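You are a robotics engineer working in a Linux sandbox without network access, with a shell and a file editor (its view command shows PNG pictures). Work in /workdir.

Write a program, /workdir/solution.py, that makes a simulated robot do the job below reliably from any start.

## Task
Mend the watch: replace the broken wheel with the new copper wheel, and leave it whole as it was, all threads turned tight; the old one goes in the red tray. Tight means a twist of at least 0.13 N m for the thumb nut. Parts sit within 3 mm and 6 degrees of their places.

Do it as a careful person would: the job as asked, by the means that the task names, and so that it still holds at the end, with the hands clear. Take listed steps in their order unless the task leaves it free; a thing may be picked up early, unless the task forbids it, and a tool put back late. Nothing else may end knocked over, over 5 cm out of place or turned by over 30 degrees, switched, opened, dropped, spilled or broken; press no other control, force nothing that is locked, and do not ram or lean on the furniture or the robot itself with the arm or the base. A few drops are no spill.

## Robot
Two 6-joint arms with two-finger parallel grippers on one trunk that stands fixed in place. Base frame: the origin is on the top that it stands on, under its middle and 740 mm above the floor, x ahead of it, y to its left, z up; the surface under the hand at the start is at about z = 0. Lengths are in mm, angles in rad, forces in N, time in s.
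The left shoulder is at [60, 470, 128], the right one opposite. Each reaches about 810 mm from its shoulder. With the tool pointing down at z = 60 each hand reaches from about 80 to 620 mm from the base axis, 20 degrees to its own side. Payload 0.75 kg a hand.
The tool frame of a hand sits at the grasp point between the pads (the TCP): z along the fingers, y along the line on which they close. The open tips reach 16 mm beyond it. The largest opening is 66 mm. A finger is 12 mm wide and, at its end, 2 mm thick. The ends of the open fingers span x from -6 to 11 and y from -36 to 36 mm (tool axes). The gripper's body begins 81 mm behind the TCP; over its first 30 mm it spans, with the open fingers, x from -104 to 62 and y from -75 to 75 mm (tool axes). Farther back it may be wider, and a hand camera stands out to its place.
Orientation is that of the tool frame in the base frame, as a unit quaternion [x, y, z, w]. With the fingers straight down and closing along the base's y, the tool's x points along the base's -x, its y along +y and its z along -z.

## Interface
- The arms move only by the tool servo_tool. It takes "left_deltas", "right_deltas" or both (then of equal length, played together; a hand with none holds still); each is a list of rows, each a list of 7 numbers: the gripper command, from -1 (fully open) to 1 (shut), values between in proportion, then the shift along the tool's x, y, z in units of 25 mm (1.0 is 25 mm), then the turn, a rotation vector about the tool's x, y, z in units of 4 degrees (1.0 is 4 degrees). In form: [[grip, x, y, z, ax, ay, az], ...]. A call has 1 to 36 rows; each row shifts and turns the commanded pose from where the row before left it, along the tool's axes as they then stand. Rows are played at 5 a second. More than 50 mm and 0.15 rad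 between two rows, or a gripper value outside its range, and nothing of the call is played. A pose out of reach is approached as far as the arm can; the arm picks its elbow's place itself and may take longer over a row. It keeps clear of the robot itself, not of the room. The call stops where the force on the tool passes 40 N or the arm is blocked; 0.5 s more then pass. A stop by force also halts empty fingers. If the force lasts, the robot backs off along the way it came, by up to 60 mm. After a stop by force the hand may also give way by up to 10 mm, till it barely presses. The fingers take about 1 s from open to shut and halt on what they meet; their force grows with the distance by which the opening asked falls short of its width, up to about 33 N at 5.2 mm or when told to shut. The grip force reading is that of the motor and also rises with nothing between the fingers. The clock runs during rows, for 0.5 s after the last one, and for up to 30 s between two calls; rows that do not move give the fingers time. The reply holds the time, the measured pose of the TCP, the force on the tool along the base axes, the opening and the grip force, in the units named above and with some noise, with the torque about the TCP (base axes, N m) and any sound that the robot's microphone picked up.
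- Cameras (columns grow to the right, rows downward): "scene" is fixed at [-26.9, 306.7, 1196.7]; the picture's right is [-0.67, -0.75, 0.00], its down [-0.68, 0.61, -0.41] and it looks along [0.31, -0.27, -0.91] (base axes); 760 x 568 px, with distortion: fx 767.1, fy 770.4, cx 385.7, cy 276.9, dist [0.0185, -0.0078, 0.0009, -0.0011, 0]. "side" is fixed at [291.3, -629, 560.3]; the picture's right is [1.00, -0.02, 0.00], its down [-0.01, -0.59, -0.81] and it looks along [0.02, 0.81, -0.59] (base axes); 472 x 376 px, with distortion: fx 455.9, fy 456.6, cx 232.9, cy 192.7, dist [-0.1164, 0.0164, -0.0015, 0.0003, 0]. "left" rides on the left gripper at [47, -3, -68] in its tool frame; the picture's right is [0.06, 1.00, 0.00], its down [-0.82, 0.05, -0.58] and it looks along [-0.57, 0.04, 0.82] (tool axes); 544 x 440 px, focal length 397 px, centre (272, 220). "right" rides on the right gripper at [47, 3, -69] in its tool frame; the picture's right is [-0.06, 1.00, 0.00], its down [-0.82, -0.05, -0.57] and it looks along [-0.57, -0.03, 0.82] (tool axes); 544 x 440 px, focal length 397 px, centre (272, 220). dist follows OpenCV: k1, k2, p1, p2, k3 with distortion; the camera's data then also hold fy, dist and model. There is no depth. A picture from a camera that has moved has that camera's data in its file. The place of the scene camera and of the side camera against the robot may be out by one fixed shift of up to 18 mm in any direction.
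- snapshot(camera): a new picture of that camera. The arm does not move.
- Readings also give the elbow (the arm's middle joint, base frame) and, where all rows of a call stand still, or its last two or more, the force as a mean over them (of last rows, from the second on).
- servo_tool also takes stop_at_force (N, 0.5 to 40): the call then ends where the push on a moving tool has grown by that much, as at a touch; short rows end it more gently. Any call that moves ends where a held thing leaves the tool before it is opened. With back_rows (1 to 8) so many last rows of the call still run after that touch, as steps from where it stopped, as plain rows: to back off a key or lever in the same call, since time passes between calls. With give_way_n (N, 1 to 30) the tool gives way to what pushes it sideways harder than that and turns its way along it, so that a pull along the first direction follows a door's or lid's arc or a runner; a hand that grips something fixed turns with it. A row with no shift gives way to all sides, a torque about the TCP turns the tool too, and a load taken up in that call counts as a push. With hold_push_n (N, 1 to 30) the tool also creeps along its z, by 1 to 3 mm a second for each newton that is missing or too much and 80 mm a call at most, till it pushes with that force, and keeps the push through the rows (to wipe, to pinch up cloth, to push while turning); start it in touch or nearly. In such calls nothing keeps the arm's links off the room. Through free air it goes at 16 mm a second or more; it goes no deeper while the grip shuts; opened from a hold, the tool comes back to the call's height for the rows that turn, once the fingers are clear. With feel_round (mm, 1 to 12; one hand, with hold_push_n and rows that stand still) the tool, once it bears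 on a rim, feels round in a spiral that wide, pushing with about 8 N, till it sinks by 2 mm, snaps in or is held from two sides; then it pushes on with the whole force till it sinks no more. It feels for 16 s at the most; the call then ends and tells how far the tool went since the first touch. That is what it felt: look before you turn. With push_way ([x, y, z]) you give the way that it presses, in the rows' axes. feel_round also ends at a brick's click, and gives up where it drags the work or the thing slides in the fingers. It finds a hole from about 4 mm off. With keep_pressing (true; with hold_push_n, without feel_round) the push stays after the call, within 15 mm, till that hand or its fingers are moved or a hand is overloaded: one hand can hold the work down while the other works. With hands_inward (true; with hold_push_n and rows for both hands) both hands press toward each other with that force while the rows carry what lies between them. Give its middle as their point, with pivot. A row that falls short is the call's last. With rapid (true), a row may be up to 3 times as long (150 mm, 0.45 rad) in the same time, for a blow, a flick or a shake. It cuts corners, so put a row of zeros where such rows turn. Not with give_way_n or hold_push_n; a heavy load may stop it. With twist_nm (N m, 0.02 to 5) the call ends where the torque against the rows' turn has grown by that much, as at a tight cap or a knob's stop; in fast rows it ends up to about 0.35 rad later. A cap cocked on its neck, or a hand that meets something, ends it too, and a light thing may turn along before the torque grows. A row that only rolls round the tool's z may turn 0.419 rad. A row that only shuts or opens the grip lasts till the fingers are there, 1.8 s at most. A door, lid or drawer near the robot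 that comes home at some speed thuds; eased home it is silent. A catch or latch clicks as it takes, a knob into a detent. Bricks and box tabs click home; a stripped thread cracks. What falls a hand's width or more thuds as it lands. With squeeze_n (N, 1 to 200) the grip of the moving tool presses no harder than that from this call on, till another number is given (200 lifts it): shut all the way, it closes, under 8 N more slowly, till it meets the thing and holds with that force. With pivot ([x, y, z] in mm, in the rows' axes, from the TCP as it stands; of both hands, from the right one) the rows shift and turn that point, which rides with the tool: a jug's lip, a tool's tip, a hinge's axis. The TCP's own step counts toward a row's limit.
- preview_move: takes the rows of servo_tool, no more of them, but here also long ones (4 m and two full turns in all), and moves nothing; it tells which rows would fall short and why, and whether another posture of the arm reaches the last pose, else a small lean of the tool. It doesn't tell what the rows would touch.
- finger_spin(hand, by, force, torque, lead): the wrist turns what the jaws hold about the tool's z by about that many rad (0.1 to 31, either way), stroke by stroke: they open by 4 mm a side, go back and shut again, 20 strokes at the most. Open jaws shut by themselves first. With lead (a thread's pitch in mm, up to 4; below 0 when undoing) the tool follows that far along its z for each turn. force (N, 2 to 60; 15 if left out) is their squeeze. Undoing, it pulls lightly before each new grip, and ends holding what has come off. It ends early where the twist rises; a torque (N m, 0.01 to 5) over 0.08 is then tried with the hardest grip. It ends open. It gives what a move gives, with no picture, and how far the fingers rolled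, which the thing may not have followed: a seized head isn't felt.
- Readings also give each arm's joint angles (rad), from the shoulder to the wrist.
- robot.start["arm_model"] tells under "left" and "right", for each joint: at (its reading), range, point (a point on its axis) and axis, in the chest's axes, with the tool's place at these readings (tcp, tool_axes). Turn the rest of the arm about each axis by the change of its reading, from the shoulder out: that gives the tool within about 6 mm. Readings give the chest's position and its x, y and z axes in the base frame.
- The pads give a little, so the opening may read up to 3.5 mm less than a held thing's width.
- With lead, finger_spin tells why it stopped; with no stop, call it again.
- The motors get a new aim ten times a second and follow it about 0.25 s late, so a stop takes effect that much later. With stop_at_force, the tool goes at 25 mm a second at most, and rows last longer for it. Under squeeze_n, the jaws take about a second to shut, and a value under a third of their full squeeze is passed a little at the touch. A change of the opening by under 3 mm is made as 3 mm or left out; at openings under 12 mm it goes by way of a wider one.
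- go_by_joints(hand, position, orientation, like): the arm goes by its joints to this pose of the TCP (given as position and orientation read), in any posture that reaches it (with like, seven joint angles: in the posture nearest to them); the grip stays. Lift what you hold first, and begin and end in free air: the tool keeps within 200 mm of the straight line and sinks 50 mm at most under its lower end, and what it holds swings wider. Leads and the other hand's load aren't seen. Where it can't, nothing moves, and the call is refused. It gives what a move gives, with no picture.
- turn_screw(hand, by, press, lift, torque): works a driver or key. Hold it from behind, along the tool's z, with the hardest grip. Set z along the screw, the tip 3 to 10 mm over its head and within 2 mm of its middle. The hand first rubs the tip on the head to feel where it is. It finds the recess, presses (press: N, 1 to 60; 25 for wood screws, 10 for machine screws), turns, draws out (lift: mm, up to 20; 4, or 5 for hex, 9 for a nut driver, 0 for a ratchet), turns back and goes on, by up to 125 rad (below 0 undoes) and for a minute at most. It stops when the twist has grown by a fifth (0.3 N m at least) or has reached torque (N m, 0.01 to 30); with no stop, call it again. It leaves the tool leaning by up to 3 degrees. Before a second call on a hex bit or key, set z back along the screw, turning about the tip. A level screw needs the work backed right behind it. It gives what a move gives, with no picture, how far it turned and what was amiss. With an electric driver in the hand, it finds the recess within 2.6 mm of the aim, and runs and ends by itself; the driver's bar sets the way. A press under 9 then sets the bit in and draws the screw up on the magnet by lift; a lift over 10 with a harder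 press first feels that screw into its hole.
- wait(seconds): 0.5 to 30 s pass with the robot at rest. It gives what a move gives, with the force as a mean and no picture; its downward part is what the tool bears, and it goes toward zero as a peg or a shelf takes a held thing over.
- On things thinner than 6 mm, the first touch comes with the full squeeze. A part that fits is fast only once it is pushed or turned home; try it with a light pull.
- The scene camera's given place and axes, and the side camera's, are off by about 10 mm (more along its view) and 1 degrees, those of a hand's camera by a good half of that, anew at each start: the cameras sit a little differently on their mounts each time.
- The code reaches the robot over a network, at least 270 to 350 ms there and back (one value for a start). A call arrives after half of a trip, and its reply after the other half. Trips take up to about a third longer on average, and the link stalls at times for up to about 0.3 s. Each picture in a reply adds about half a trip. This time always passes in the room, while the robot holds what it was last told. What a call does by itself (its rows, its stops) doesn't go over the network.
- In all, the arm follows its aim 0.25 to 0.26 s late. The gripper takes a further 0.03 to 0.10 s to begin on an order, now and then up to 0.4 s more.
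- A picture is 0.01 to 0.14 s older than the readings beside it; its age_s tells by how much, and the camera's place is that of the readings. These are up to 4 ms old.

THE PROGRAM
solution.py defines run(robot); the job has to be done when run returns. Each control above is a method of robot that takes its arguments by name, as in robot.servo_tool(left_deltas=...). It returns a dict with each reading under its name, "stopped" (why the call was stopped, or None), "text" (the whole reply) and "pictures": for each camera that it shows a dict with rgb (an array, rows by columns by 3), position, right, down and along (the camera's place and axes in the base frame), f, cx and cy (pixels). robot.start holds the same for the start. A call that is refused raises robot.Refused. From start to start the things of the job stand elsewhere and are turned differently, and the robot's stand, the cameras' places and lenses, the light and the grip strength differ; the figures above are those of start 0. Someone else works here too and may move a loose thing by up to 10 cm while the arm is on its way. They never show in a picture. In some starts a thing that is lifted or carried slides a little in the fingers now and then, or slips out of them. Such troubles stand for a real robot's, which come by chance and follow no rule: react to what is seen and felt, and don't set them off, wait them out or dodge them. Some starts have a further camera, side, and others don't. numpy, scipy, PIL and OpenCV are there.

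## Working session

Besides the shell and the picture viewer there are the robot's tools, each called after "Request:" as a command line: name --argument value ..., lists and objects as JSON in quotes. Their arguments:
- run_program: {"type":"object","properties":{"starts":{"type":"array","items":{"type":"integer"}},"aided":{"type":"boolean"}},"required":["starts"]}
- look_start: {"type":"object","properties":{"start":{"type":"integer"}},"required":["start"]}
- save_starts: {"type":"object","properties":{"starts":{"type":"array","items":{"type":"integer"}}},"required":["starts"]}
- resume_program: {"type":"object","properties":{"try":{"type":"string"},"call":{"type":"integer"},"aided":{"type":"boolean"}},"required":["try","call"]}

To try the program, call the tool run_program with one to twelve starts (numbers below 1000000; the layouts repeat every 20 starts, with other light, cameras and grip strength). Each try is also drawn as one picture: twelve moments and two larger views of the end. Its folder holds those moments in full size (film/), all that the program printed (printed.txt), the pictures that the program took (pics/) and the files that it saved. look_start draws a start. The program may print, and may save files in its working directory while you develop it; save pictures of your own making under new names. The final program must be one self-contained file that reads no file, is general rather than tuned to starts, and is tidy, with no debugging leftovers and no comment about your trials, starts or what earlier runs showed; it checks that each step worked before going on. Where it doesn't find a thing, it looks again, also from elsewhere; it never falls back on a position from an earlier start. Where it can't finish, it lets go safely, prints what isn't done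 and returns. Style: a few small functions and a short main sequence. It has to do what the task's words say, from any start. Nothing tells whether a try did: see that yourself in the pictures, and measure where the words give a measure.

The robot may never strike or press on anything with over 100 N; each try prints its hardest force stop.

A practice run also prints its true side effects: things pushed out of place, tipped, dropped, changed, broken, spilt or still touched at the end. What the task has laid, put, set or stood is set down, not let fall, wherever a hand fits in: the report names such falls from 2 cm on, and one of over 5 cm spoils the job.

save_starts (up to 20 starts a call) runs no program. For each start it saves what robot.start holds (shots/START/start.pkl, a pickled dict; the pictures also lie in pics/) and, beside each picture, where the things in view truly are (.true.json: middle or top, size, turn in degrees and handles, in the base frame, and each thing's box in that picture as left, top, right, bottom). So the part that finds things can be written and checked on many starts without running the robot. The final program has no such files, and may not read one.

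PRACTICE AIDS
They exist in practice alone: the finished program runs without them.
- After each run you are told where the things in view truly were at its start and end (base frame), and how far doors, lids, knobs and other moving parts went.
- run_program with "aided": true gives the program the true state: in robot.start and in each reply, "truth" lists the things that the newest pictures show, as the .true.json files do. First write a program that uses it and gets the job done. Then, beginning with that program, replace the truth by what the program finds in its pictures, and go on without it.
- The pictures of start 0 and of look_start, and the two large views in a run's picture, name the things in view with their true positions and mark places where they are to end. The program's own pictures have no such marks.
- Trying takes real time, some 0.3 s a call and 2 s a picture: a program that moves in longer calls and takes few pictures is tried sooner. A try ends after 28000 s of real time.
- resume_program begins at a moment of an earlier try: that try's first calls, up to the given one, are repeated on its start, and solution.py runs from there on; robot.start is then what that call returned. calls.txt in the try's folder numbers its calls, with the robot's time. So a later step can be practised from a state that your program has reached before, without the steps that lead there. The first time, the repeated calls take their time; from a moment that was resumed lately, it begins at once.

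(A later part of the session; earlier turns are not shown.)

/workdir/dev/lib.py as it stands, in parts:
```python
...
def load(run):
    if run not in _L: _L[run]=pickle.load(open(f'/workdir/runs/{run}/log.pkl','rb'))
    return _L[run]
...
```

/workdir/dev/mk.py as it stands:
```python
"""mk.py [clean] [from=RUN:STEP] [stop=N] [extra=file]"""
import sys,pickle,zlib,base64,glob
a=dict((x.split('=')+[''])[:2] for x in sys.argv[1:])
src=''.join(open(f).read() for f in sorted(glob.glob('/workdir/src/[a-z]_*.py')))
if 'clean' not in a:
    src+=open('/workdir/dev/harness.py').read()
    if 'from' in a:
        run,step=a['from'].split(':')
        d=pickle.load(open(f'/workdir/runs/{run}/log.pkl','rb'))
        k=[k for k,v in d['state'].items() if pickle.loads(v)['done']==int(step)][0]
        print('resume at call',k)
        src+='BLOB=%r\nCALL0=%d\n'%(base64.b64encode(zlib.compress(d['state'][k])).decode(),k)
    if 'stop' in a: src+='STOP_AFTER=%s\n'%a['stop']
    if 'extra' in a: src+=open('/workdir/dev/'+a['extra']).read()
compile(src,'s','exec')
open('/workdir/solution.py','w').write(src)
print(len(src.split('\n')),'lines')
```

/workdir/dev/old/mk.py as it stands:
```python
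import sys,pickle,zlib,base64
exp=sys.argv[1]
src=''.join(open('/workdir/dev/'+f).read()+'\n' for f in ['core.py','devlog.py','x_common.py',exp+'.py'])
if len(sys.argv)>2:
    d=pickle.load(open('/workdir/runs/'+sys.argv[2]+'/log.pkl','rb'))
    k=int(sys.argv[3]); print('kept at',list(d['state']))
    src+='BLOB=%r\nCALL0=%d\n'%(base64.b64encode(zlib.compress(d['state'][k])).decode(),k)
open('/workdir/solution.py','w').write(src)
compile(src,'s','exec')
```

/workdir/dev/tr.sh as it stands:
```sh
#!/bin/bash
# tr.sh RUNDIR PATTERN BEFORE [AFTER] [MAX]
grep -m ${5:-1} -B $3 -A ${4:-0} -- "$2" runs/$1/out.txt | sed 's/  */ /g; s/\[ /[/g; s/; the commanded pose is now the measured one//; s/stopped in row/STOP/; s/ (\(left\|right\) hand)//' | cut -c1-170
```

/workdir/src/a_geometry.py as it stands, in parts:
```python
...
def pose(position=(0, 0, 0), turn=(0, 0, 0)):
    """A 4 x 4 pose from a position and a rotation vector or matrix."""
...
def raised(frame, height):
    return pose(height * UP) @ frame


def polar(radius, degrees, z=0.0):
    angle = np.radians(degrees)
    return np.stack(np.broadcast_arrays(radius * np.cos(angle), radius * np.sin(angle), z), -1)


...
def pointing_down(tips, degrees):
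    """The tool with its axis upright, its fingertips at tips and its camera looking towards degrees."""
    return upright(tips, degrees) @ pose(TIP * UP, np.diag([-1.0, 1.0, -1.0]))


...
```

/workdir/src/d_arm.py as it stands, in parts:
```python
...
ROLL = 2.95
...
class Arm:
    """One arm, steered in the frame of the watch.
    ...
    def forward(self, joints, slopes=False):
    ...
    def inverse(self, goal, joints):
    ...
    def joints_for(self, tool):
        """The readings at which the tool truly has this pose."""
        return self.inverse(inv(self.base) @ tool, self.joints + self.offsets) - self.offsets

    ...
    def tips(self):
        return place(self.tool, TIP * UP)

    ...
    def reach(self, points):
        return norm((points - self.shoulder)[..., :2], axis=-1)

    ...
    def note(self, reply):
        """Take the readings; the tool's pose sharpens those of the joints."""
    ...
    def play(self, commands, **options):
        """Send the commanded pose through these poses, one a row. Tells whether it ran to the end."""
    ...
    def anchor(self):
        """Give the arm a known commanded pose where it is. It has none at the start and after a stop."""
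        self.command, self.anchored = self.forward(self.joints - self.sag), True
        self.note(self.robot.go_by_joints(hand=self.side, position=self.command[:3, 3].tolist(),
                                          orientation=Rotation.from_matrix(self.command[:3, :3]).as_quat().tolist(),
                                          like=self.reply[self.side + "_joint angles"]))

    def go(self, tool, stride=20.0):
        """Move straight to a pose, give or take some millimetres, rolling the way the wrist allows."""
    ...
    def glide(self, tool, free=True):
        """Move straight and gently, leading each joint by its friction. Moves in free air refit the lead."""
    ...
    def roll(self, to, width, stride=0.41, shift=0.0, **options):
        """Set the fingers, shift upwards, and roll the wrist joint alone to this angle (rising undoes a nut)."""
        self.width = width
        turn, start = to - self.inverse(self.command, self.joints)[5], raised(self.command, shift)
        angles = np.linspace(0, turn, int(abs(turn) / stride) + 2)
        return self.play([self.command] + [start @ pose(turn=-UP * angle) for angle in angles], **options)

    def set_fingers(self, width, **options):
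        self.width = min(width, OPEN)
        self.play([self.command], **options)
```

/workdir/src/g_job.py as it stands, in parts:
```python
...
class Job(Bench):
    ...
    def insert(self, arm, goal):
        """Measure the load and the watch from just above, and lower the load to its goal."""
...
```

```bash
cd /workdir; bash dev/tr.sh 017_start0 'copper wheel slipped' 16 40
```

```text
 find copper wheel True fits 1 best 0.88/106 [-173.2 -191.2 0.6] h5.6 l0.1 TRUE [-172. -195. 0.] h-66 tilt0
 #333 r t836 go<rise [-184.7 -192.8 96.2] y-1 l0.9 c [2. 5. 12.] F [-0. 1. -5.] Tz -0.03 o 27.3 
 #334 r t837 go<travel [-172. -193. 101.1] y-1 l1.0 c [2. 5. 7.] F [-2. -6. -1.] Tz -0.03 o 27.3 
 #335 r t839 go<travel [-169.9 -186.8 41.2] y-1 l1.1 c [0. 1. 5.] F [-0. 1. 3.] Tz 0.01 o 27.3 
 #336 PIC right observe<hover<close_in
 find copper wheel True fits 1 best 0.84/100 [-173.4 -190.9 0.4] h5.5 l0.1 TRUE [-172. -195. 0.] h-66 tilt0
 > grasp right copper wheel
 #337 r t843 glide<settle [-169.8 -188.4 20.8] y-1 l0.4 c [0. 3. 8.] F [1. 4. -3.] Tz 0.02 o 27.3 
 #338 r t846 glide<settle [-171. -188.8 23.2] y-1 l0.7 c [1. 3. 7.] F [1. 2. 0.] Tz 0.02 o 27.3 
 #339 r t849 glide<settle [-169.3 -190.6 7.9] y-1 l0.1 c [-0. 4. 9.] F [1. -1. -1.] Tz 0.01 o 27.3 
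 #340 r t852 glide<settle [-171.5 -190.3 9. ] y-1 l0.2 c [2. 4. 7.] F [0. 1. -3.] Tz -0.01 o 27.3 
 #341 r t853 set_fingers<grasp [-171.5 -190.4 9.1] y-1 l0.2 c [2. 4. 7.] F [0. 0. -0.] Tz -0.02 o 12.1 
 #342 r t856 glide<lift [-171.9 -190.3 18.5] y-1 l0.2 c [2. 4. 8.] F [-0. 1. -1.] Tz 0.02 o 12.1 
 > set_down right [-156. 12. 0.]
 #343 r t858 go<rise [-172.6 -192.4 44.5] y-1 l0.5 c [2. 5. 14.] F [2. 2. -5.] Tz -0.01 o 12.2 
 #344 r t861 go<travel [-150.5 9.3 53.2] y-1 l0.2 c [-3. 5. 9.] F [-1. -2. 0.] Tz 0.0 o 0.0 STOP 8: the held thing left the tool
 !! TROUBLE the copper wheel slipped out of the fingers
> let_go
 #345 r t862 set_fingers<let_go [-150.9 8.5 48.8] y-1 l0.1 c [0. 1. 4.] F [3. 10. 1.] Tz 0.01 o 33.0 
 #346 r t866 glide<let_go [-150.2 9.7 76.5] y-1 l1.0 c [-0. 1. 4.] F [3. 12. 1.] Tz 0.01 o 33.0 
 #347 r t867 go<rise [-149.9 10.3 102.2] y-1 l1.1 c [-0. 0. 6.] F [-1. -5. -3.] Tz -0.06 o 33.0 
 #348 r t868 anchor<rise [-149.9 10.2 102.6] y-0 l1.1 c [0. 1. 10.] F [1. 2. 1.] Tz -0.01 o 33.0 
> put_on copper wheel
 > rehearse left copper wheel
 #349 r t872 go<use [-7.7 -530.6 190. ] y-0 l0.4 c [4. 1. 5.] F [-5. 0. -4.] Tz -0.01 o 33.0 
 #350 l t876 go<travel [-13.7 40.3 99.5] y-75 l0.4 c [4. 1. 8.] F [-6. 8. -2.] Tz -0.01 o 65.6 
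 #351 l t877 go<travel [-12.1 37.7 95.3] y-75 l0.6 c [2. 4. 4.] F [0. -1. 3.] Tz 0.02 o 65.6 
 #352 PIC left rehearse<put_on<attempt
 sight True fits 1 best 0.76/214 moved [-0.4 0. 0.1] [0. -0. 0.]
 #353 l t879 go<travel [-12.4 38.7 64.4] y-75 l0.3 c [3. 2. 5.] F [1. -1. 4.] Tz 0.04 o 65.6 
 #354 PIC left rehearse<put_on<attempt
 sight True fits 1 best 0.76/195 moved [0.2 -0.1 0.1] [0. -0. 0.]
 = rehearse -0.19959006547974853
 > take copper wheel left
 > locate copper wheel left
 #355 l t882 go<rise [-14.8 40.8 87.3] y-75 l1.4 c [3. -0. 20.] F [1. 1. -5.] Tz -0.02 o 27.6 
 #356 l t885 go<travel [-163.6 4.9 94.8] y-0 l0.6 c [-1. 6. 12.] F [2. -9. -0.] Tz -0.03 o 27.6 
 #357 l t886 go<travel [-163.6 5.4 86.4] y0 l0.4 c [-1. 5. 6.] F [1. -4. 2.] Tz 0.0 o 27.6 
 #358 PIC left observe<hover<close_in
 find copper wheel True fits 4 best 0.91/105 [-150.6 -4.8 -0.1] h3.8 l0.2 TRUE [-151. -6. 0.] h-68 tilt0
 #359 l t888 go<rise [-163.9 5.6 94.2] y-0 l1.0 c [2. 1. 13.] F [0. 2. -4.] Tz -0.01 o 27.6 
 #360 l t889 go<travel [-149.6 -5.4 100. ] y-0 l0.5 c [3. 2. 7.] F [-3. 9. -2.] Tz 0.04 o 27.6 
 #361 l t891 go<travel [-148.5 -7. 42. ] y-0 l0.8 c [2. 2. 3.] F [-0. -2. 4.] Tz 0.0 o 27.6 
 #362 PIC left observe<hover<close_in
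 find copper wheel True fits 1 best 0.82/97 [-150.9 -4.8 0. ] h3.9 l0.4 TRUE [-151. -6. 0.] h-68 tilt0
 > grasp left copper wheel
 #363 l t895 glide<settle [-149.5 -5.3 19.4] y0 l0.3 c [3. 0. 9.] F [0. 1. -3.] Tz 0.01 o 27.6 
 #364 l t898 glide<settle [-147.6 -7.1 8.5] y0 l0.2 c [1. 2. 9.] F [1. -3. 0.] Tz 0.05 o 27.6 
 #365 l t901 glide<settle [-149.4 -5.2 7.7] y0 l0.3 c [3. 0. 10.] F [0. -1. -2.] Tz -0.01 o 27.6 
 #366 l t902 set_fingers<grasp [-149.3 -3.6 8. ] y0 l0.6 c [3. -1. 10.] F [-1. 3. 1.] Tz 0.04 o 12.1 
 #367 l t906 glide<lift [-149.4 -3. 16.2] y-0 l1.1 c [2. -0. 10.] F [0. -2. -1.] Tz 0.06 o 12.1 
 #368 PIC left observe<put_on<attempt
 > gauge left 
 = gauge fits 1 best 0.92/68 held [1.5 -0.1 7.8 0.3 -0.4 -4.2] at [-151. -2.9 8.4] h3.9 l0.7
 > insert left 
 #369 l t908 go<rise [-150.1 -1.6 91.5] y-1 l2.3 c [2. 1. 16.] F [-1. -0. -5.] Tz -0.01 o 12.1 
 #370 l t911 go<travel [-14.2 43.8 99.4] y-70 l0.5 c [5. -0. 8.] F [-5. 6. -1.] Tz 0.01 o 12.1 
```

```bash
cd /workdir/dev; cat ctl.py; cat > t12.py <<'E'
from lib import *
class R: pass
d=load('017_start6'); r=R(); r.start=d['start']
a=Arm(r,'left')
cmd=None
np.set_printoptions(precision=0)
for i,e in enumerate(d['log'][:236]):
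    if e['name']=='go_by_joints' and e['kw']['hand']=='left':
        cmd=pose(e['kw']['position'],Rotation.from_quat(e['kw']['orientation']).as_matrix())
    elif e['name']=='servo_tool' and 'left_deltas' in e['kw']:
        cs=[]
        for row in e['kw']['left_deltas']:
            cmd=cmd@pose(np.array(row[1:4])*25,np.radians(np.array(row[4:])*4)); cs.append(cmd)
        a.note(e['r'])
        if i>=207:
            F=np.r_[e['r']['left_contact_force'],np.array(e['r']['left_wrist_torque'])*1000]
            J=a.forward(a.joints,True)[1]
            print(i,e['tag'][:12],'q',a.joints*1000,'lead',(a.inverse(cs[-2 if len(cs)>1 else 0],a.joints)-a.joints)[:5]*1000,'end',(a.inverse(cmd,a.joints)-a.joints)[:5]*1000,'tau',(J.T@F)[:5]/100)
E
python3 t12.py
```

```text
from lib import *
def commands(run):
    d=load(run)
    class R: start=d['start']
    arms={s:Arm(R,s) for s in ('left','right')}
    out=[]
    for i,e in enumerate(d['log']):
        if e['name']=='go_by_joints':
            a=arms[e['kw']['hand']]; a.command=pose(e['kw']['position'],Rotation.from_quat(e['kw']['orientation']).as_matrix()); a.note(e['r'])
        elif e['name']=='servo_tool':
            side='left' if 'left_deltas' in e['kw'] else 'right'; a=arms[side]
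            first=a.joints.copy(); q=a.inverse(a.command,first); Q=[q]
            for r in e['kw'][side+'_deltas']:
                a.command=a.command@pose(np.array(r[1:4])*25,np.radians(np.array(r[4:7])*4)); q=a.inverse(a.command,q); Q.append(q)
            a.note(e['r'])
            out.append(dict(i=i,side=side,stack=e['stack'],first=first,Q=np.array(Q),last=a.joints.copy(),opening=a.opening,r=e['r'],J=a.forward(first,True)[1]))
            if e['r']['stopped']: a.command=a.forward(a.joints)
    return out
if __name__=='__main__':
    C=commands(sys.argv[1])
    G=[c for c in C if c['stack'][0]=='glide' and c['stack'][1] in('settle',) and c['side']=='left']
    print(len(G))
    for j in range(6):
        s=np.array([np.sign(np.round(c['Q'][-2][j]-c['Q'][-1][j],4)) for c in G])
        moved=np.array([c['last'][j]-c['first'][j] for c in G])*1e3
        lag=np.array([c['last'][j]-c['Q'][-2][j] for c in G])*1e3
        print('joint',j,'unled n',(s==0).sum(),'moved sd %.2f'%moved[s==0].std())
        for d in (1,-1):
            row=[]
            for lo,hi in ((-99,0.3),(0.3,1.5),(1.5,4),(4,8),(8,16),(16,999)):
                m=(s==d)&(moved*d>lo)&(moved*d<=hi)
                row.append('%5.1f±%.1f(%2d)'%(lag[m].mean(),lag[m].std(),m.sum()) if m.any() else ' '*13)
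            print('   dir',d,*row)
207 go<travel<ho q [ 930.  992.  334.   30. 1817. -221.] lead [  4.   5. -43.  -2.  16.] end [  4.   5. -43.  -2.  16.] tau [-2.  8. 16. -1. 20.]
208 go<travel<ho q [ 930. 1011.  377.   29. 1762. -223.] lead [   3.   33. -107.   -2.   46.] end [   3.   33. -107.   -2.   46.] tau [ -0. -15. -16.   0. -13.]
210 glide<settle q [ 935. 1036.  394.   30. 1716. -234.] lead [  3.  16. -62.  -4.  24.] end [  1.   5. -56.  -3.  26.] tau [  5. -12. -17.   2. -17.]
211 glide<settle q [ 933. 1018.  483.   29. 1653. -222.] lead [ -0. -10. -53.  -5.  28.] end [  2.   4. -62.  -3.  29.] tau [  0. -42. -43.   1. -29.]
212 glide<settle q [ 934. 1030.  458.   26. 1664. -234.] lead [ -1.   5. -45.  -4.  22.] end [  1.  -7. -39.  -1.  21.] tau [  0. -36. -43.  -0. -34.]
213 glide<settle q [ 934. 1018.  482.   26. 1656. -224.] lead [ -1.  -6. -73.  -1.  32.] end [  1.   4. -65.  -1.  30.] tau [  5. -24. -32.   3. -27.]
214 glide<settle q [ 934. 1029.  460.   26. 1672. -227.] lead [ -1.   4. -57.  -1.  22.] end [  1.  -5. -46.  -1.  17.] tau [ 6. 24. 24.  1. 16.]
215 glide<settle q [ 934. 1021.  469.   26. 1661. -222.] lead [ -2.  -5. -70.  -1.  23.] end [  1.   3. -58.  -1.  27.] tau [4. 6. 6. 2. 4.]
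216 glide<settle q [ 933. 1032.  454.   26. 1669. -230.] lead [ -2.  -0. -62.  -0.  24.] end [  1.  -7. -46.  -0.  21.] tau [ -4. -26. -36.  -1. -33.]
217 glide<settle q [ 933. 1023.  471.   27. 1655. -224.] lead [  1.  -5. -81.  -2.  35.] end [  1.  -0. -64.  -2.  35.] tau [-11. -21. -39.  -4. -40.]
218 set_fingers< q [ 933. 1024.  447.   26. 1674. -225.] lead [  1.  -1. -40.  -1.  15.] end [  1.  -1. -40.  -1.  15.] tau [ 2. 12. 27.  0. 30.]
219 roll<regrip< q [  936.  1022.   473.    26.  1655. -2960.] lead [ -2.  -2. -59.  -1.  30.] end [ -2.  -2. -60.  -1.  30.] tau [ 1.  8. -1.  0. -8.]
220 regrip<strok q [  933.  1021.   473.    27.  1658. -2965.] lead [ -2.  -8. -59.  -1.  32.] end [ -2.  -8. -59.  -1.  32.] tau [  7.   4. -10.   2. -17.]
221 roll<stroke< q [ 930. 1023.  457.   26. 1674. 2925.] lead [  1.  -7. -52.  -0.  22.] end [  1.  -7. -51.  -1.  21.] tau [ 4. 38. 25.  1.  8.]
222 roll<regrip< q [  930.  1021.   458.    25.  1675. -2960.] lead [  1.  -6. -50.  -0.  21.] end [  1.  -6. -50.   0.  21.] tau [ 0. 18. 19. -1. 13.]
223 regrip<strok q [  930.  1022.   451.    26.  1679. -2960.] lead [  3.  -5. -46.  -1.  18.] end [  3.  -5. -46.  -1.  18.] tau [-1. 18. 21. -1. 16.]
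224 roll<stroke< q [ 931. 1016.  471.   26. 1663. 2923.] lead [  2.   4. -77.  -1.  41.] end [  2.   3. -75.  -1.  40.] tau [ -9.   5. -17.  -3. -28.]
225 roll<regrip< q [  932.  1018.   435.    24.  1688. -2964.] lead [  2.   1. -38.   1.  15.] end [  2.   1. -38.   1.  15.] tau [-4.  3.  8. -2. 10.]
226 regrip<strok q [  931.  1010.   497.    25.  1647. -2965.] lead [  3. -17. -33.   0.  14.] end [  3. -17. -33.   0.  14.] tau [  0. -29. -42.   0. -37.]
227 roll<stroke< q [ 932. 1009.  488.   27. 1657. 2927.] lead [  2. -14. -31.  -2.   9.] end [  2. -14. -30.  -2.   9.] tau [ 5. 55. 55.  3. 36.]
228 roll<regrip< q [  933.  1001.   489.    25.  1653. -2960.] lead [  2.  -7. -30.   0.  12.] end [  2.  -7. -30.   0.  12.] tau [ -3.  -7. -10.  -0.  -8.]
229 regrip<strok q [  932.  1001.   513.    24.  1641. -2962.] lead [  2.  -9. -49.   1.  22.] end [  2.  -9. -49.   1.  22.] tau [ -5.   3.  -8.  -3. -13.]
230 roll<stroke< q [ 932. 1002.  503.   26. 1649. 2923.] lead [  2.  -9. -47.  -1.  19.] end [  2.  -9. -46.  -1.  18.] tau [ 4. 48. 42.  1. 24.]
231 roll<regrip< q [  933.   996.   518.    26.  1637. -2960.] lead [  2.  -3. -59.  -2.  30.] end [  2.  -3. -59.  -1.  30.] tau [ 1.  5.  1. -0. -2.]
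232 regrip<strok q [  933.   998.   469.    25.  1668. -2960.] lead [  1.  17. -69.  -0.  35.] end [  1.  17. -69.  -0.  35.] tau [ 1. 18. 33. -1. 34.]
233 roll<stroke< q [ 934. 1006.  459.   26. 1677. 2927.] lead [  0.  13. -69.  -0.  33.] end [  0.  12. -67.  -1.  32.] tau [ -1. -40. -42.  -0. -31.]
234 set_fingers< q [ 913. 1001.  468.   23. 1667. 2930.] lead [ 21.  17. -76.   2.  42.] end [ 21.  17. -76.   2.  42.] tau [ -6. -34. -40.  -1. -32.]
235 glide<let_go q [ 913. 1023.  339.   24. 1766. 2923.] lead [   1.   42. -124.   -2.   51.] end [   1.   37. -104.   -2.   49.] tau [ 3. -5. -2.  1.  1.]
```

```bash
cd /workdir/dev; cat > x_far.py <<'E'
def _run(robot):
    a = Arm(robot, 'left'); a.anchor()
    def show(tag):
        print(tag, (a.joints*1000).round(0)[[0,1,2,4]], 'cmd-q', ((a.inverse(a.command,a.joints)-a.joints)*1000).round(0)[[0,1,2,4]], 'z %.1f r %.1f' % (a.tips[2], a.reach(a.tips)))
    for elbow in (0.35, 0.6):
        r = 590
        while a.joints_for(pointing_down(a.shoulder + polar(r, -40, 110), 0))[2] < elbow: r -= 0.5
        tool = pointing_down(a.shoulder + polar(r, -40, 110), 0)
        a.go(tool); show('go')
        a.anchor(); show('anchor')
        for k in range(3): a.play([a.command]); show('zero')
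        for k in range(2): a.set_fingers(20 + 13 * k); show('fingers')
        for k in range(4): a.roll(ROLL * (-1) ** k, 33); show('roll')
        a.anchor(); show('anchor')
        for dz in (-8, -3, 0):
            a.glide(raised(a.tool, dz), free=False); show('glide %d' % dz)
E
python3 mk.py extra=x_far.py
```

```text
1248 lines
```

Request:
run_program --starts '[6]' --aided true

```text
start 6: the program ran to its end; ended at 76 s after 31 calls; force stops 0; side effects: none; picture: runs/018_start6/film.png
truly, at the start (base frame, mm): brass centre wheel middle [368.0, 60.0, 27.0], turned -90.0 degrees; copper wheel middle [331.0, -104.0, 9.0], turned -159.0 degrees; small steel wheel middle [348.0, 25.0, 21.0], turned 71.0 degrees; dial ring middle [368.0, 60.0, 36.0], turned -90.0 degrees; short hour hand middle [359.0, 44.0, 46.0], turned 150.0 degrees; long minute hand middle [393.0, 60.0, 56.0], turned -90.0 degrees; thumb nut middle [404.0, -2.0, 45.0], turned -90.0 degrees; thumb nut middle [404.0, 122.0, 45.0], turned -90.0 degrees; thumb nut middle [296.0, 60.0, 45.0], turned -90.0 degrees; centre cap middle [368.0, 60.0, 68.0], turned -90.0 degrees; broken wheel middle [357.0, 103.0, 21.0], turned -66.0 degrees; watch scrap top [455.0, -103.0, 4.0], turned 171.0 degrees; watch case middle [408.0, 60.0, 38.0], turned -90.0 degrees; red tray middle [455.0, -103.0, 10.0], turned 171.0 degrees; leaflet middle [654.0, 1.0, 133.0], turned -89.0 degrees; green lead middle [336.0, 540.0, 2.0]
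truly, at the end (base frame, mm): brass centre wheel middle [368.0, 60.0, 27.0], turned -90.0 degrees; copper wheel middle [331.0, -104.0, 9.0], turned -159.0 degrees; small steel wheel middle [348.0, 25.0, 21.0], turned 71.0 degrees; dial ring middle [368.0, 60.0, 36.0], turned -90.0 degrees; short hour hand middle [359.0, 44.0, 46.0], turned 150.0 degrees; long minute hand middle [393.0, 60.0, 56.0], turned -90.0 degrees; thumb nut middle [404.0, -2.0, 45.0], turned -90.0 degrees; thumb nut middle [404.0, 122.0, 45.0], turned -90.0 degrees; thumb nut middle [296.0, 60.0, 45.0], turned -90.0 degrees; centre cap middle [368.0, 60.0, 68.0], turned -90.0 degrees; broken wheel middle [357.0, 103.0, 21.0], turned -66.0 degrees; watch scrap top [455.0, -103.0, 4.0], turned 171.0 degrees; watch case middle [408.0, 60.0, 38.0], turned -90.0 degrees; leaflet middle [654.0, 1.0, 133.0], turned -89.0 degrees; red tray middle [455.0, -103.0, 10.0], turned 171.0 degrees; green plug middle [457.0, 518.0, 6.0], turned -90.0 degrees
go [ 702.  905.  468. 1767.] cmd-q [ -4. -18.   5.  -7.] z 110.0 r 567.3
anchor [ 702.  911.  461. 1771.] cmd-q [  1. -21.  -0.  -4.] z 108.6 r 567.3
zero [ 702.  911.  471. 1766.] cmd-q [  1. -21. -11.   1.] z 105.7 r 566.8
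zero [ 702.  910.  471. 1766.] cmd-q [  1. -21. -11.   1.] z 105.7 r 566.8
zero [ 702.  910.  473. 1765.] cmd-q [  1. -20. -12.   2.] z 105.7 r 566.7
fingers [ 702.  910.  469. 1766.] cmd-q [  1. -21.  -9.   1.] z 106.3 r 567.1
fingers [ 701.  911.  483. 1758.] cmd-q [  1. -21. -23.   9.] z 102.1 r 566.7
roll [ 702.  913.  445. 1780.] cmd-q [  1. -26.  21. -17.] z 111.9 r 567.8
roll [ 701.  915.  454. 1777.] cmd-q [  1. -28.  12. -14.] z 108.3 r 567.0
roll [ 702.  914.  492. 1750.] cmd-q [  1. -27. -26.  13.] z 97.7 r 566.8
roll [ 702.  912.  476. 1762.] cmd-q [  1. -26. -10.   1.] z 103.4 r 566.9
anchor [ 702.  911.  482. 1758.] cmd-q [ -0. -14. -14.   4.] z 101.9 r 566.8
glide -8 [ 702.  902.  536. 1719.] cmd-q [  0. -19.  -8.  -0.] z 91.2 r 566.4
glide -3 [ 702.  902.  565. 1698.] cmd-q [ -0. -18. -19.   7.] z 83.0 r 565.6
glide 0 [ 702.  901.  576. 1691.] cmd-q [  1. -15. -19.   8.] z 79.9 r 565.2
go [ 698.  861.  598. 1709.] cmd-q [  0. -42.  -4.  -3.] z 96.2 r 558.9
anchor [ 698.  859.  596. 1713.] cmd-q [ -0. -13.  -6.  -4.] z 98.2 r 558.4
zero [ 698.  859.  596. 1713.] cmd-q [ -0. -13.  -5.  -4.] z 98.1 r 558.5
zero [ 698.  860.  593. 1714.] cmd-q [ -0. -14.  -3.  -5.] z 98.1 r 558.5
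zero [ 698.  860.  593. 1714.] cmd-q [  0. -14.  -3.  -5.] z 98.1 r 558.5
fingers [ 698.  861.  591. 1716.] cmd-q [  0. -14.  -1.  -7.] z 98.6 r 558.6
fingers [ 698.  861.  591. 1716.] cmd-q [ -0. -14.  -1.  -7.] z 98.6 r 558.6
roll [ 698.  862.  606. 1702.] cmd-q [  0. -18. -12.   4.] z 93.3 r 558.7
roll [ 697.  862.  607. 1702.] cmd-q [  1. -18. -13.   4.] z 92.8 r 558.6
roll [ 698.  867.  597. 1705.] cmd-q [ -0. -23.  -4.   1.] z 92.8 r 559.4
roll [ 698.  867.  600. 1706.] cmd-q [  0. -23.  -6.   0.] z 92.3 r 558.9
anchor [ 698.  867.  600. 1706.] cmd-q [ -0. -15.  -8.   0.] z 92.4 r 558.9
glide -8 [ 698.  866.  651. 1665.] cmd-q [  0. -20. -21.   9.] z 77.8 r 558.0
glide -3 [ 698.  865.  668. 1651.] cmd-q [  0. -16. -13.   3.] z 73.0 r 557.5
glide 0 [ 698.  866.  667. 1651.] cmd-q [  0. -15.  -7.  -0.] z 73.0 r 557.6
```

```bash
cd /workdir/dev; cat > x_far.py <<'E'
def _run(robot):
    a = Arm(robot, 'left'); a.anchor()
    def many(tag, n, f):
        out = []
        for k in range(n):
            f(k); out.append(((a.inverse(a.command,a.joints)-a.joints)[2]*1000, a.tips[2]))
        print(tag, 'elbow %.2f' % a.joints[2], np.array(out).T[0].round(0), np.array(out).T[1].round(0))
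    def byj(roll):
        q = a.inverse(a.command, a.joints); q[5] = roll; a.command = a.forward(q)
        like = np.insert(q * a.signs, 2, 0.0)
        a.note(robot.go_by_joints(hand='left', position=a.command[:3, 3].tolist(), orientation=Rotation.from_matrix(a.command[:3, :3]).as_quat().tolist(), like=like.tolist()))
    r = 590
    while a.joints_for(pointing_down(a.shoulder + polar(r, -40, 110), 0))[2] < 0.37: r -= 0.5
    tool = pointing_down(a.shoulder + polar(r, -40, 110), 0)
    a.go(tool); a.anchor()
    many('zero1', 12, lambda k: a.play([a.command]))
    byj(a.joints[5])
    many('zero17', 10, lambda k: a.play([a.command] * 17))
    byj(a.joints[5])
    many('fingers', 10, lambda k: a.set_fingers(20 + 13 * (k % 2)))
    byj(a.joints[5])
    many('roll', 12, lambda k: a.roll(ROLL * (-1) ** k, 33))
    t = a.reply['time']
    many('byj', 10, lambda k: byj(ROLL * (-1) ** k))
    print(a.reply['time'] - t, a.joints)
E
python3 mk.py extra=x_far.py
```

```text
1257 lines
```

Request:
run_program --starts '[6]'

```text
start 6: the program ran to its end; ended at 180 s after 60 calls; force stops 0; side effects: none; picture: runs/019_start6/film.png
truly, at the start (base frame, mm): brass centre wheel middle [368.0, 60.0, 27.0], turned -90.0 degrees; copper wheel middle [331.0, -104.0, 9.0], turned -159.0 degrees; small steel wheel middle [348.0, 25.0, 21.0], turned 71.0 degrees; dial ring middle [368.0, 60.0, 36.0], turned -90.0 degrees; short hour hand middle [359.0, 44.0, 46.0], turned 150.0 degrees; long minute hand middle [393.0, 60.0, 56.0], turned -90.0 degrees; thumb nut middle [404.0, -2.0, 45.0], turned -90.0 degrees; thumb nut middle [404.0, 122.0, 45.0], turned -90.0 degrees; thumb nut middle [296.0, 60.0, 45.0], turned -90.0 degrees; centre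 cap middle [368.0, 60.0, 68.0], turned -90.0 degrees; broken wheel middle [357.0, 103.0, 21.0], turned -66.0 degrees; watch scrap top [455.0, -103.0, 4.0], turned 171.0 degrees; watch case middle [408.0, 60.0, 38.0], turned -90.0 degrees; red tray middle [455.0, -103.0, 10.0], turned 171.0 degrees; leaflet middle [654.0, 1.0, 133.0], turned -89.0 degrees; green lead middle [336.0, 540.0, 2.0]
truly, at the end (base frame, mm): brass centre wheel middle [368.0, 60.0, 27.0], turned -90.0 degrees; copper wheel middle [331.0, -104.0, 9.0], turned -159.0 degrees; small steel wheel middle [348.0, 25.0, 21.0], turned 71.0 degrees; dial ring middle [368.0, 60.0, 36.0], turned -90.0 degrees; short hour hand middle [359.0, 44.0, 46.0], turned 150.0 degrees; long minute hand middle [393.0, 60.0, 56.0], turned -90.0 degrees; thumb nut middle [404.0, -2.0, 45.0], turned -90.0 degrees; thumb nut middle [404.0, 122.0, 45.0], turned -90.0 degrees; thumb nut middle [296.0, 60.0, 45.0], turned -90.0 degrees; centre cap middle [368.0, 60.0, 68.0], turned -90.0 degrees; broken wheel middle [357.0, 103.0, 21.0], turned -66.0 degrees; watch scrap top [455.0, -103.0, 4.0], turned 171.0 degrees; watch case middle [408.0, 60.0, 38.0], turned -90.0 degrees; leaflet middle [654.0, 1.0, 133.0], turned -89.0 degrees; red tray middle [455.0, -103.0, 10.0], turned 171.0 degrees; green plug middle [457.0, 518.0, 6.0], turned -90.0 degrees
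zero1 elbow 0.42 [12. 13. 13. 14. 14. 14. 15. 16. 16. 16. 16. 16.] [112. 112. 112. 112. 112. 112. 112. 112. 112. 112. 112. 112.]
zero17 elbow 0.44 [18. -1. -3. -5. -5. -6. -6. -6. -7. -7.] [111. 105. 105. 105. 105. 106. 106. 106. 106. 106.]
fingers elbow 0.45 [  4.   4.   4. -13. -14. -14. -15. -17. -17. -17.] [110. 109. 109. 105. 105. 105. 104. 104. 104. 104.]
roll elbow 0.44 [-12.   8.  -3.  27.  -6. -16.  -3.  19.   3. -22.   5.   6.] [105. 110. 105. 112. 102. 100. 104. 109. 104.  98. 106. 107.]
byj elbow 0.44 [  0.  -0.  -3.   9.   5.   7.   4.   9. -12.   7.] [106. 105. 105. 109. 108. 108. 108. 109. 103. 109.]
53.5 [ 0.7  0.9  0.4 -0.   1.8 -2.9]
```

```bash
cd /workdir; bash dev/tr.sh 017_start9 'does not come off' 22 22 | cut -c1-140; bash dev/tr.sh 017_start8 'thumb nut does not come free' 8 12 | cut -c1-150
```

```text
 #154 r t400 glide<lift [-73.4 -1. 51.2] y-127 l0.4 c [1. 3. 13.] F [2. 6. -2.] Tz 0.03 o 19.9 
 #155 r t403 glide<unscrew [-72.9 -1.3 49.1] y-127 l0.3 c [1. 3. 11.] F [-1. -2. -2.] Tz 0.02 o 19.6 
 #156 r t408 roll<regrip [-73. -0.3 49.2] y-104 l0.1 c [1. 2. 10.] F [1. 2. 0.] Tz 0.0 o 32.8 
 #157 r t409 regrip<stroke [-73. -0.3 49.3] y-104 l0.1 c [2. 3. 10.] F [-1. -2. -1.] Tz -0.04 o 32.8 
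 #158 r t413 roll<stroke [-72.4 -0.6 50.5] y-126 l0.2 c [1. 3. 10.] F [2. 4. 1.] Tz -0.02 o 19.3 
 #159 r t416 glide<lift [-72.9 -1.4 51.6] y-127 l0.4 c [1. 3. 14.] F [2. 4. -3.] Tz 0.0 o 19.3 
 #160 r t419 glide<unscrew [-72.8 -0.9 50.3] y-127 l0.2 c [1. 3. 10.] F [1. 0. 0.] Tz 0.01 o 19.3 
 #161 r t424 roll<regrip [-73.1 -1.4 49.8] y-103 l0.4 c [2. 3. 10.] F [-0. -2. -1.] Tz 0.01 o 33.3 
 #162 r t425 regrip<stroke [-73.1 -1.3 49.9] y-103 l0.3 c [2. 4. 10.] F [-1. -3. -1.] Tz 0.03 o 33.3 
 #163 r t429 roll<stroke [-72.4 -0.4 51.4] y-126 l0.2 c [2. 3. 9.] F [1. 0. 0.] Tz 0.0 o 19.6 
 #164 r t432 glide<lift [-73.5 -1.5 52.5] y-127 l0.5 c [2. 4. 14.] F [0. -1. -3.] Tz -0.01 o 19.6 
 #165 r t435 glide<unscrew [-73.3 -1.5 50.2] y-127 l0.5 c [2. 4. 11.] F [0. 2. -1.] Tz 0.02 o 19.6 
 #166 r t440 roll<regrip [-73.4 -0.4 49.4] y-103 l0.2 c [2. 3. 12.] F [3. 8. 1.] Tz 0.03 o 32.5 
 #167 r t441 regrip<stroke [-73.4 -0.4 49.4] y-104 l0.2 c [3. 3. 11.] F [1. 2. 1.] Tz 0.03 o 32.5 
 #168 r t445 roll<stroke [-72.6 -0.5 51.2] y-126 l0.2 c [2. 3. 10.] F [2. 3. 1.] Tz 0.0 o 19.9 
 #169 r t448 glide<lift [-73.4 -2.2 52. ] y-127 l0.7 c [2. 4. 14.] F [1. 0. -2.] Tz 0.02 o 19.9 
 #170 r t451 glide<unscrew [-73.4 -1.5 49.6] y-127 l0.4 c [2. 4. 11.] F [-3. -7. -3.] Tz 0.02 o 19.6 
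 #171 r t456 roll<regrip [-73.3 -1.1 49.8] y-103 l0.3 c [2. 3. 11.] F [-2. -2. -1.] Tz -0.03 o 32.5 
 #172 r t457 regrip<stroke [-73.3 -1.1 49.9] y-103 l0.3 c [3. 4. 10.] F [-2. -4. -2.] Tz -0.01 o 32.5 
 #173 r t462 roll<stroke [-72.8 -0.2 52. ] y-126 l0.2 c [2. 3. 9.] F [-0. -1. 1.] Tz 0.03 o 19.9 
 #174 r t465 glide<lift [-73.6 -1.9 53. ] y-127 l0.7 c [2. 4. 14.] F [-0. 0. -2.] Tz 0.01 o 19.9 
 #175 r t468 glide<unscrew [-73. -1.4 50.7] y-127 l0.4 c [1. 4. 11.] F [-2. -4. -2.] Tz 0.05 o 19.9 
 !! TROUBLE a thumb nut does not come off
> let_go
 > release right
 #176 r t469 release<let_go [-73.1 -1.3 50.8] y-127 l0.4 c [1. 3. 10.] F [-2. -4. -0.] Tz 0.03 o 19.9 
 #177 r t471 set_fingers<release [-73.2 -1.3 50.9] y-127 l0.4 c [1. 2. 9.] F [-2. -1. -1.] Tz 0.01 o 33.9 
 #178 r t474 glide<release [-74.4 -2.3 68.2] y-128 l0.9 c [2. 3. 14.] F [-2. -4. -4.] Tz 0.02 o 33.9 
 #179 r t476 go<rise [-75.8 -4.4 87.7] y-128 l1.8 c [2. 4. 21.] F [0. 1. -6.] Tz -0.01 o 33.9 
> take_off thumb nut
 > take thumb nut
 > locate thumb nut 
 #180 r t477 go<rise [-76.7 -5.4 90.5] y-129 l2.4 c [1. 3. 18.] F [0. 1. -4.] Tz 0.03 o 33.9 
 #181 r t480 go<travel [-62.1 -1.3 114.2] y-180 l0.9 c [3. 1. 20.] F [-1. -1. -5.] Tz 0.03 o 33.9 
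 #182 PIC right observe<hover<close_in
 sight True fits 1 best 0.91/147 moved [0.5 0.6 0.3] [0. -0. -0.2]
 find thumb nut True fits 1 best 0.85/85 [-71.5 0. 45.9] h-0.6 l0.1 TRUE [-72. -1. 46.] h79 tilt0
 #183 r t482 go<travel [-75. 0.4 92.5] y179 l0.7 c [2. 1. 16.] F [5. 12. 0.] Tz 0.02 o 33.9 
 #184 r t483 go<travel [-74.6 1. 79.9] y179 l0.5 c [2. 2. 8.] F [2. 5. 3.] Tz 0.03 o 33.9 
 #185 PIC right observe<hover<close_in
 sight True fits 1 best 0.89/108 moved [-0.2 -0.6 -0.9] [-0.1 0.1 -0.1]
 find thumb nut True fits 1 best 0.74/74 [-71.3 -0. 46.6] h-0.6 l0.1 TRUE [-72. -1. 46.] h79 tilt0
 > grasp right thumb nut
 #186 r t487 glide<settle [-74.3 0.5 60.6] y179 l0.0 c [1. 2. 12.] F [3. 6. 0.] Tz 0.02 o 33.9 
 #187 r t490 glide<settle [-74.7 -0.4 49.9] y180 l0.1 c [2. 3. 11.] F [1. 2. 1.] Tz -0.03 o 33.9 
 #105 l t248 roll<regrip [35.8 62.5 45.9] y144 l0.2 c [2. -1. 13.] F [5. -6. 1.] Tz 0.03 o 32.8 
 #106 l t249 regrip<stroke [35.7 62.6 45.4] y144 l0.2 c [2. -1. 15.] F [2. -3. -0.] Tz 0.05 o 32.8 
 #107 l t254 roll<stroke [35.3 63. 46.4] y121 l0.1 c [3. -1. 15.] F [-1. 1. 0.] Tz -0.05 o 19.4 
 #108 l t258 roll<regrip [35.4 63.4 46.7] y144 l0.2 c [3. -1. 14.] F [-2. 1. -2.] Tz 0.01 o 33.4 
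 #109 l t259 regrip<stroke [35.5 63.3 46.8] y144 l0.1 c [3. -2. 16.] F [4. -4. 0.] Tz 0.01 o 33.4 
 #110 l t264 roll<stroke [35. 62.7 48.9] y122 l0.2 c [4. -1. 15.] F [4. -5. 1.] Tz -0.04 o 19.6 
 #111 l t267 glide<lift [35.1 62.6 52.1] y122 l0.3 c [1. -1. 15.] F [-2. 2. -2.] Tz 0.02 o 19.6 
 #112 l t270 glide<lift [33.7 63.4 55.6] y122 l0.8 c [3. -2. 18.] F [-0. 0. -4.] Tz 0.03 o 19.4 
 !! TROUBLE the thumb nut does not come free
> let_go
 > set_down left [-124. 196. 0.]
 #113 l t271 go<rise [32.7 64.2 89.3] y121 l1.8 c [2. -1. 22.] F [1. -1. -4.] Tz 0.04 o 19.4 
 #114 l t276 go<travel [-122.7 195.2 98.2] y-1 l0.2 c [0. -0. 8.] F [5. -8. -0.] Tz -0.03 o 19.4 
 #115 l t277 go<travel [-123.2 193.1 32.9] y-1 l1.2 c [2. -0. 2.] F [2. -1. 3.] Tz -0.03 o 19.6 
 #116 PIC left observe<set_down<park
 > gauge left 
 = gauge fits 1 best 0.80/59 held [0.4 0.1 2.2 0.2 0. 121.6] at [-123.6 193.2 30.7] h-122.9 l1.2
 #117 l t281 glide<set_down [-123. 195.6 10.8] y-1 l0.5 c [2. -3. 7.] F [-1. 1. -2.] Tz -0.02 o 19.6 
 #118 l t285 glide<set_down [-123.3 194.6 1.5] y-1 l0.5 c [2. -2. 4.] F [-4. 4. 5.] Tz 0.04 o 19.6 
 > release left
 #119 l t286 release<set_down [-123.2 194.5 1.6] y-1 l0.6 c [2. -3. 8.] F [3. -4. 0.] Tz -0.03 o 19.6 
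```

```bash
cd /workdir; f() { sed 's/  */ /g; s/\[ /[/g; s/; the commanded pose is now the measured one//; s/stopped in row/STOP/; s/ (\(left\|right\) hand)//' runs/$1/out.txt; }; f 017_start4 | awk '/STEP 10 /,/STEP 11 /' | cut -c1-150 | tail -n +14 | head -70
```

```text
 #422 l t1046 go<rise [3.5 61.6 89.6] y-0 l0.0 c [2. -2. 19.] F [2. -2. -4.] Tz 0.04 o 65.7 
 #423 l t1049 go<travel [-9.1 281.1 96.9] y0 l0.1 c [-0. 1. 9.] F [8. -3. 1.] Tz 0.05 o 65.7 
 #424 l t1050 go<travel [-8.2 280.8 82.8] y0 l1.2 c [-0. 1. 3.] F [2. 0. 4.] Tz 0.03 o 65.7 
 #425 PIC left observe<hover<close_in
 find dial True fits 1 best 1.00/273 [2.3 218.9 1.1] h-0.9 l0.2 TRUE [3. 219. 0.] h-1 tilt0
 #426 l t1052 go<rise [-9.1 280.9 92.7] y0 l0.4 c [3. -1. 13.] F [0. 1. -5.] Tz -0.01 o 65.7 
 #427 l t1054 go<travel [4.9 281.6 99. ] y-1 l0.6 c [3. -0. 7.] F [-7. 2. -3.] Tz -0.01 o 65.7 
 #428 l t1055 go<travel [9.4 280. 36.6] y-1 l1.1 c [0. 1. 3.] F [1. -2. 4.] Tz -0.03 o 65.7 
 #429 PIC left observe<hover<close_in
 find dial True fits 1 best 0.98/192 [2.5 219. 0.8] h-1.0 l0.1 TRUE [3. 219. 0.] h-1 tilt0
 > grasp left dial
 #430 l t1060 glide<settle [7.6 281.2 12.9] y-1 l0.2 c [3. -1. 8.] F [-0. 1. -1.] Tz 0.01 o 65.7 
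 #431 l t1063 glide<settle [7.2 280.8 3.3] y-1 l0.2 c [3. -0. 8.] F [-1. 0. -1.] Tz -0.04 o 65.7 
 #432 l t1066 glide<settle [7.5 281.7 4.1] y-1 l0.3 c [2. -1. 7.] F [2. 1. -1.] Tz -0.06 o 65.7 
 #433 l t1068 set_fingers<grasp [7.2 281.1 4.1] y-1 l0.3 c [3. -0. 7.] F [0. -0. -0.] Tz -0.05 o 44.6 
 #434 l t1071 glide<lift [7.9 280.8 12.3] y-1 l0.3 c [3. -0. 8.] F [5. -2. -0.] Tz -0.01 o 44.6 
 #435 PIC left observe<put_on<attempt
 > gauge left 
 = gauge fits 3 best 0.21/31 held [3.9 -63. 3.5 -0. 0.3 0.2] at [3.2 217.8 8.9] h-1.0 l0.1
 > insert left 
 #436 l t1074 go<rise [5.5 281.9 91. ] y-1 l0.3 c [4. -1. 15.] F [0. -0. -5.] Tz -0.01 o 44.6 
 #437 l t1076 go<travel [3.7 64.3 99.9] y0 l0.4 c [1. -2. 8.] F [-7. 8. -3.] Tz -0.02 o 44.6 
 #438 l t1078 go<travel [5.9 61.6 74.4] y0 l0.9 c [-1. 0. 3.] F [1. -2. 3.] Tz 0.03 o 44.6 
 #439 l t1081 glide<insert [4.8 64.5 57.1] y0 l0.3 c [1. -3. 12.] F [-0. -0. -2.] Tz 0.01 o 44.6 
 #440 PIC left observe<insert<put_on
 > gauge left 
 = gauge fits 1 best 0.95/143 held [4. -62.2 3.9 0.1 0.3 0.1] at [1.1 2.2 52.9] h0.2 l0.2
 sight True fits 25 best 0.62/140 moved [-0. -0.2 -0.1] [0. 0. -0.1]
 #441 l t1085 glide<settle [4.9 62.1 57.2] y0 l0.4 c [0. -1. 10.] F [3. -3. 0.] Tz 0.03 o 44.6 
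 #442 l t1088 glide<settle [3.6 62.9 56.5] y0 l0.2 c [1. -2. 11.] F [-5. 6. -3.] Tz 0.01 o 44.6 
 #443 l t1090 glide<settle [3.8 60.9 57.7] y0 l0.4 c [1. -0. 9.] F [1. -2. -0.] Tz 0.0 o 44.6 
 #444 l t1094 glide<settle [3.7 61. 57.6] y0 l0.4 c [1. -0. 11.] F [0. -0. -1.] Tz 0.0 o 44.6 
 #445 l t1096 glide<settle [5.1 62.4 57.4] y0 l0.4 c [0. -1. 11.] F [0. -0. -1.] Tz 0.01 o 44.6 
 #446 l t1099 glide<settle [3.9 61.4 57.3] y0 l0.4 c [1. -0. 11.] F [2. -3. 0.] Tz 0.02 o 44.6 
 > lower left 18.0
 #447 l t1102 glide<lower [3. 63. 48.7] y0 l0.3 c [2. -2. 10.] F [-2. 2. -1.] Tz 0.01 o 44.6 
 #448 l t1106 glide<lower [4. 61.7 35.1] y-0 l0.3 c [1. -1. 7.] F [1. -0. 7.] Tz -0.04 o 44.6 
 = lower True 
 > release left
 #449 l t1107 release<put_on [4.1 61.6 35.1] y-0 l0.3 c [1. -1. 11.] F [-0. 1. 1.] Tz -0.03 o 44.6 
 #450 l t1108 set_fingers<release [4.1 61.6 35.2] y-0 l0.3 c [1. -1. 10.] F [-0. 1. -0.] Tz -0.02 o 65.7 
 #451 l t1112 glide<release [3.8 61.9 53.6] y-0 l0.4 c [1. -1. 14.] F [2. -3. -2.] Tz 0.01 o 65.7 
 > check left dial 
 #452 PIC left check<put_on<attempt
 = check fits 1 best 0.98/193 [-0.1 -0.6 31.2] h-0.2 l0.0 TRUE [0. -1. 32.] h0 tilt0
=== STEP 11 put_on thumb nut at call 453 cpu 9
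```

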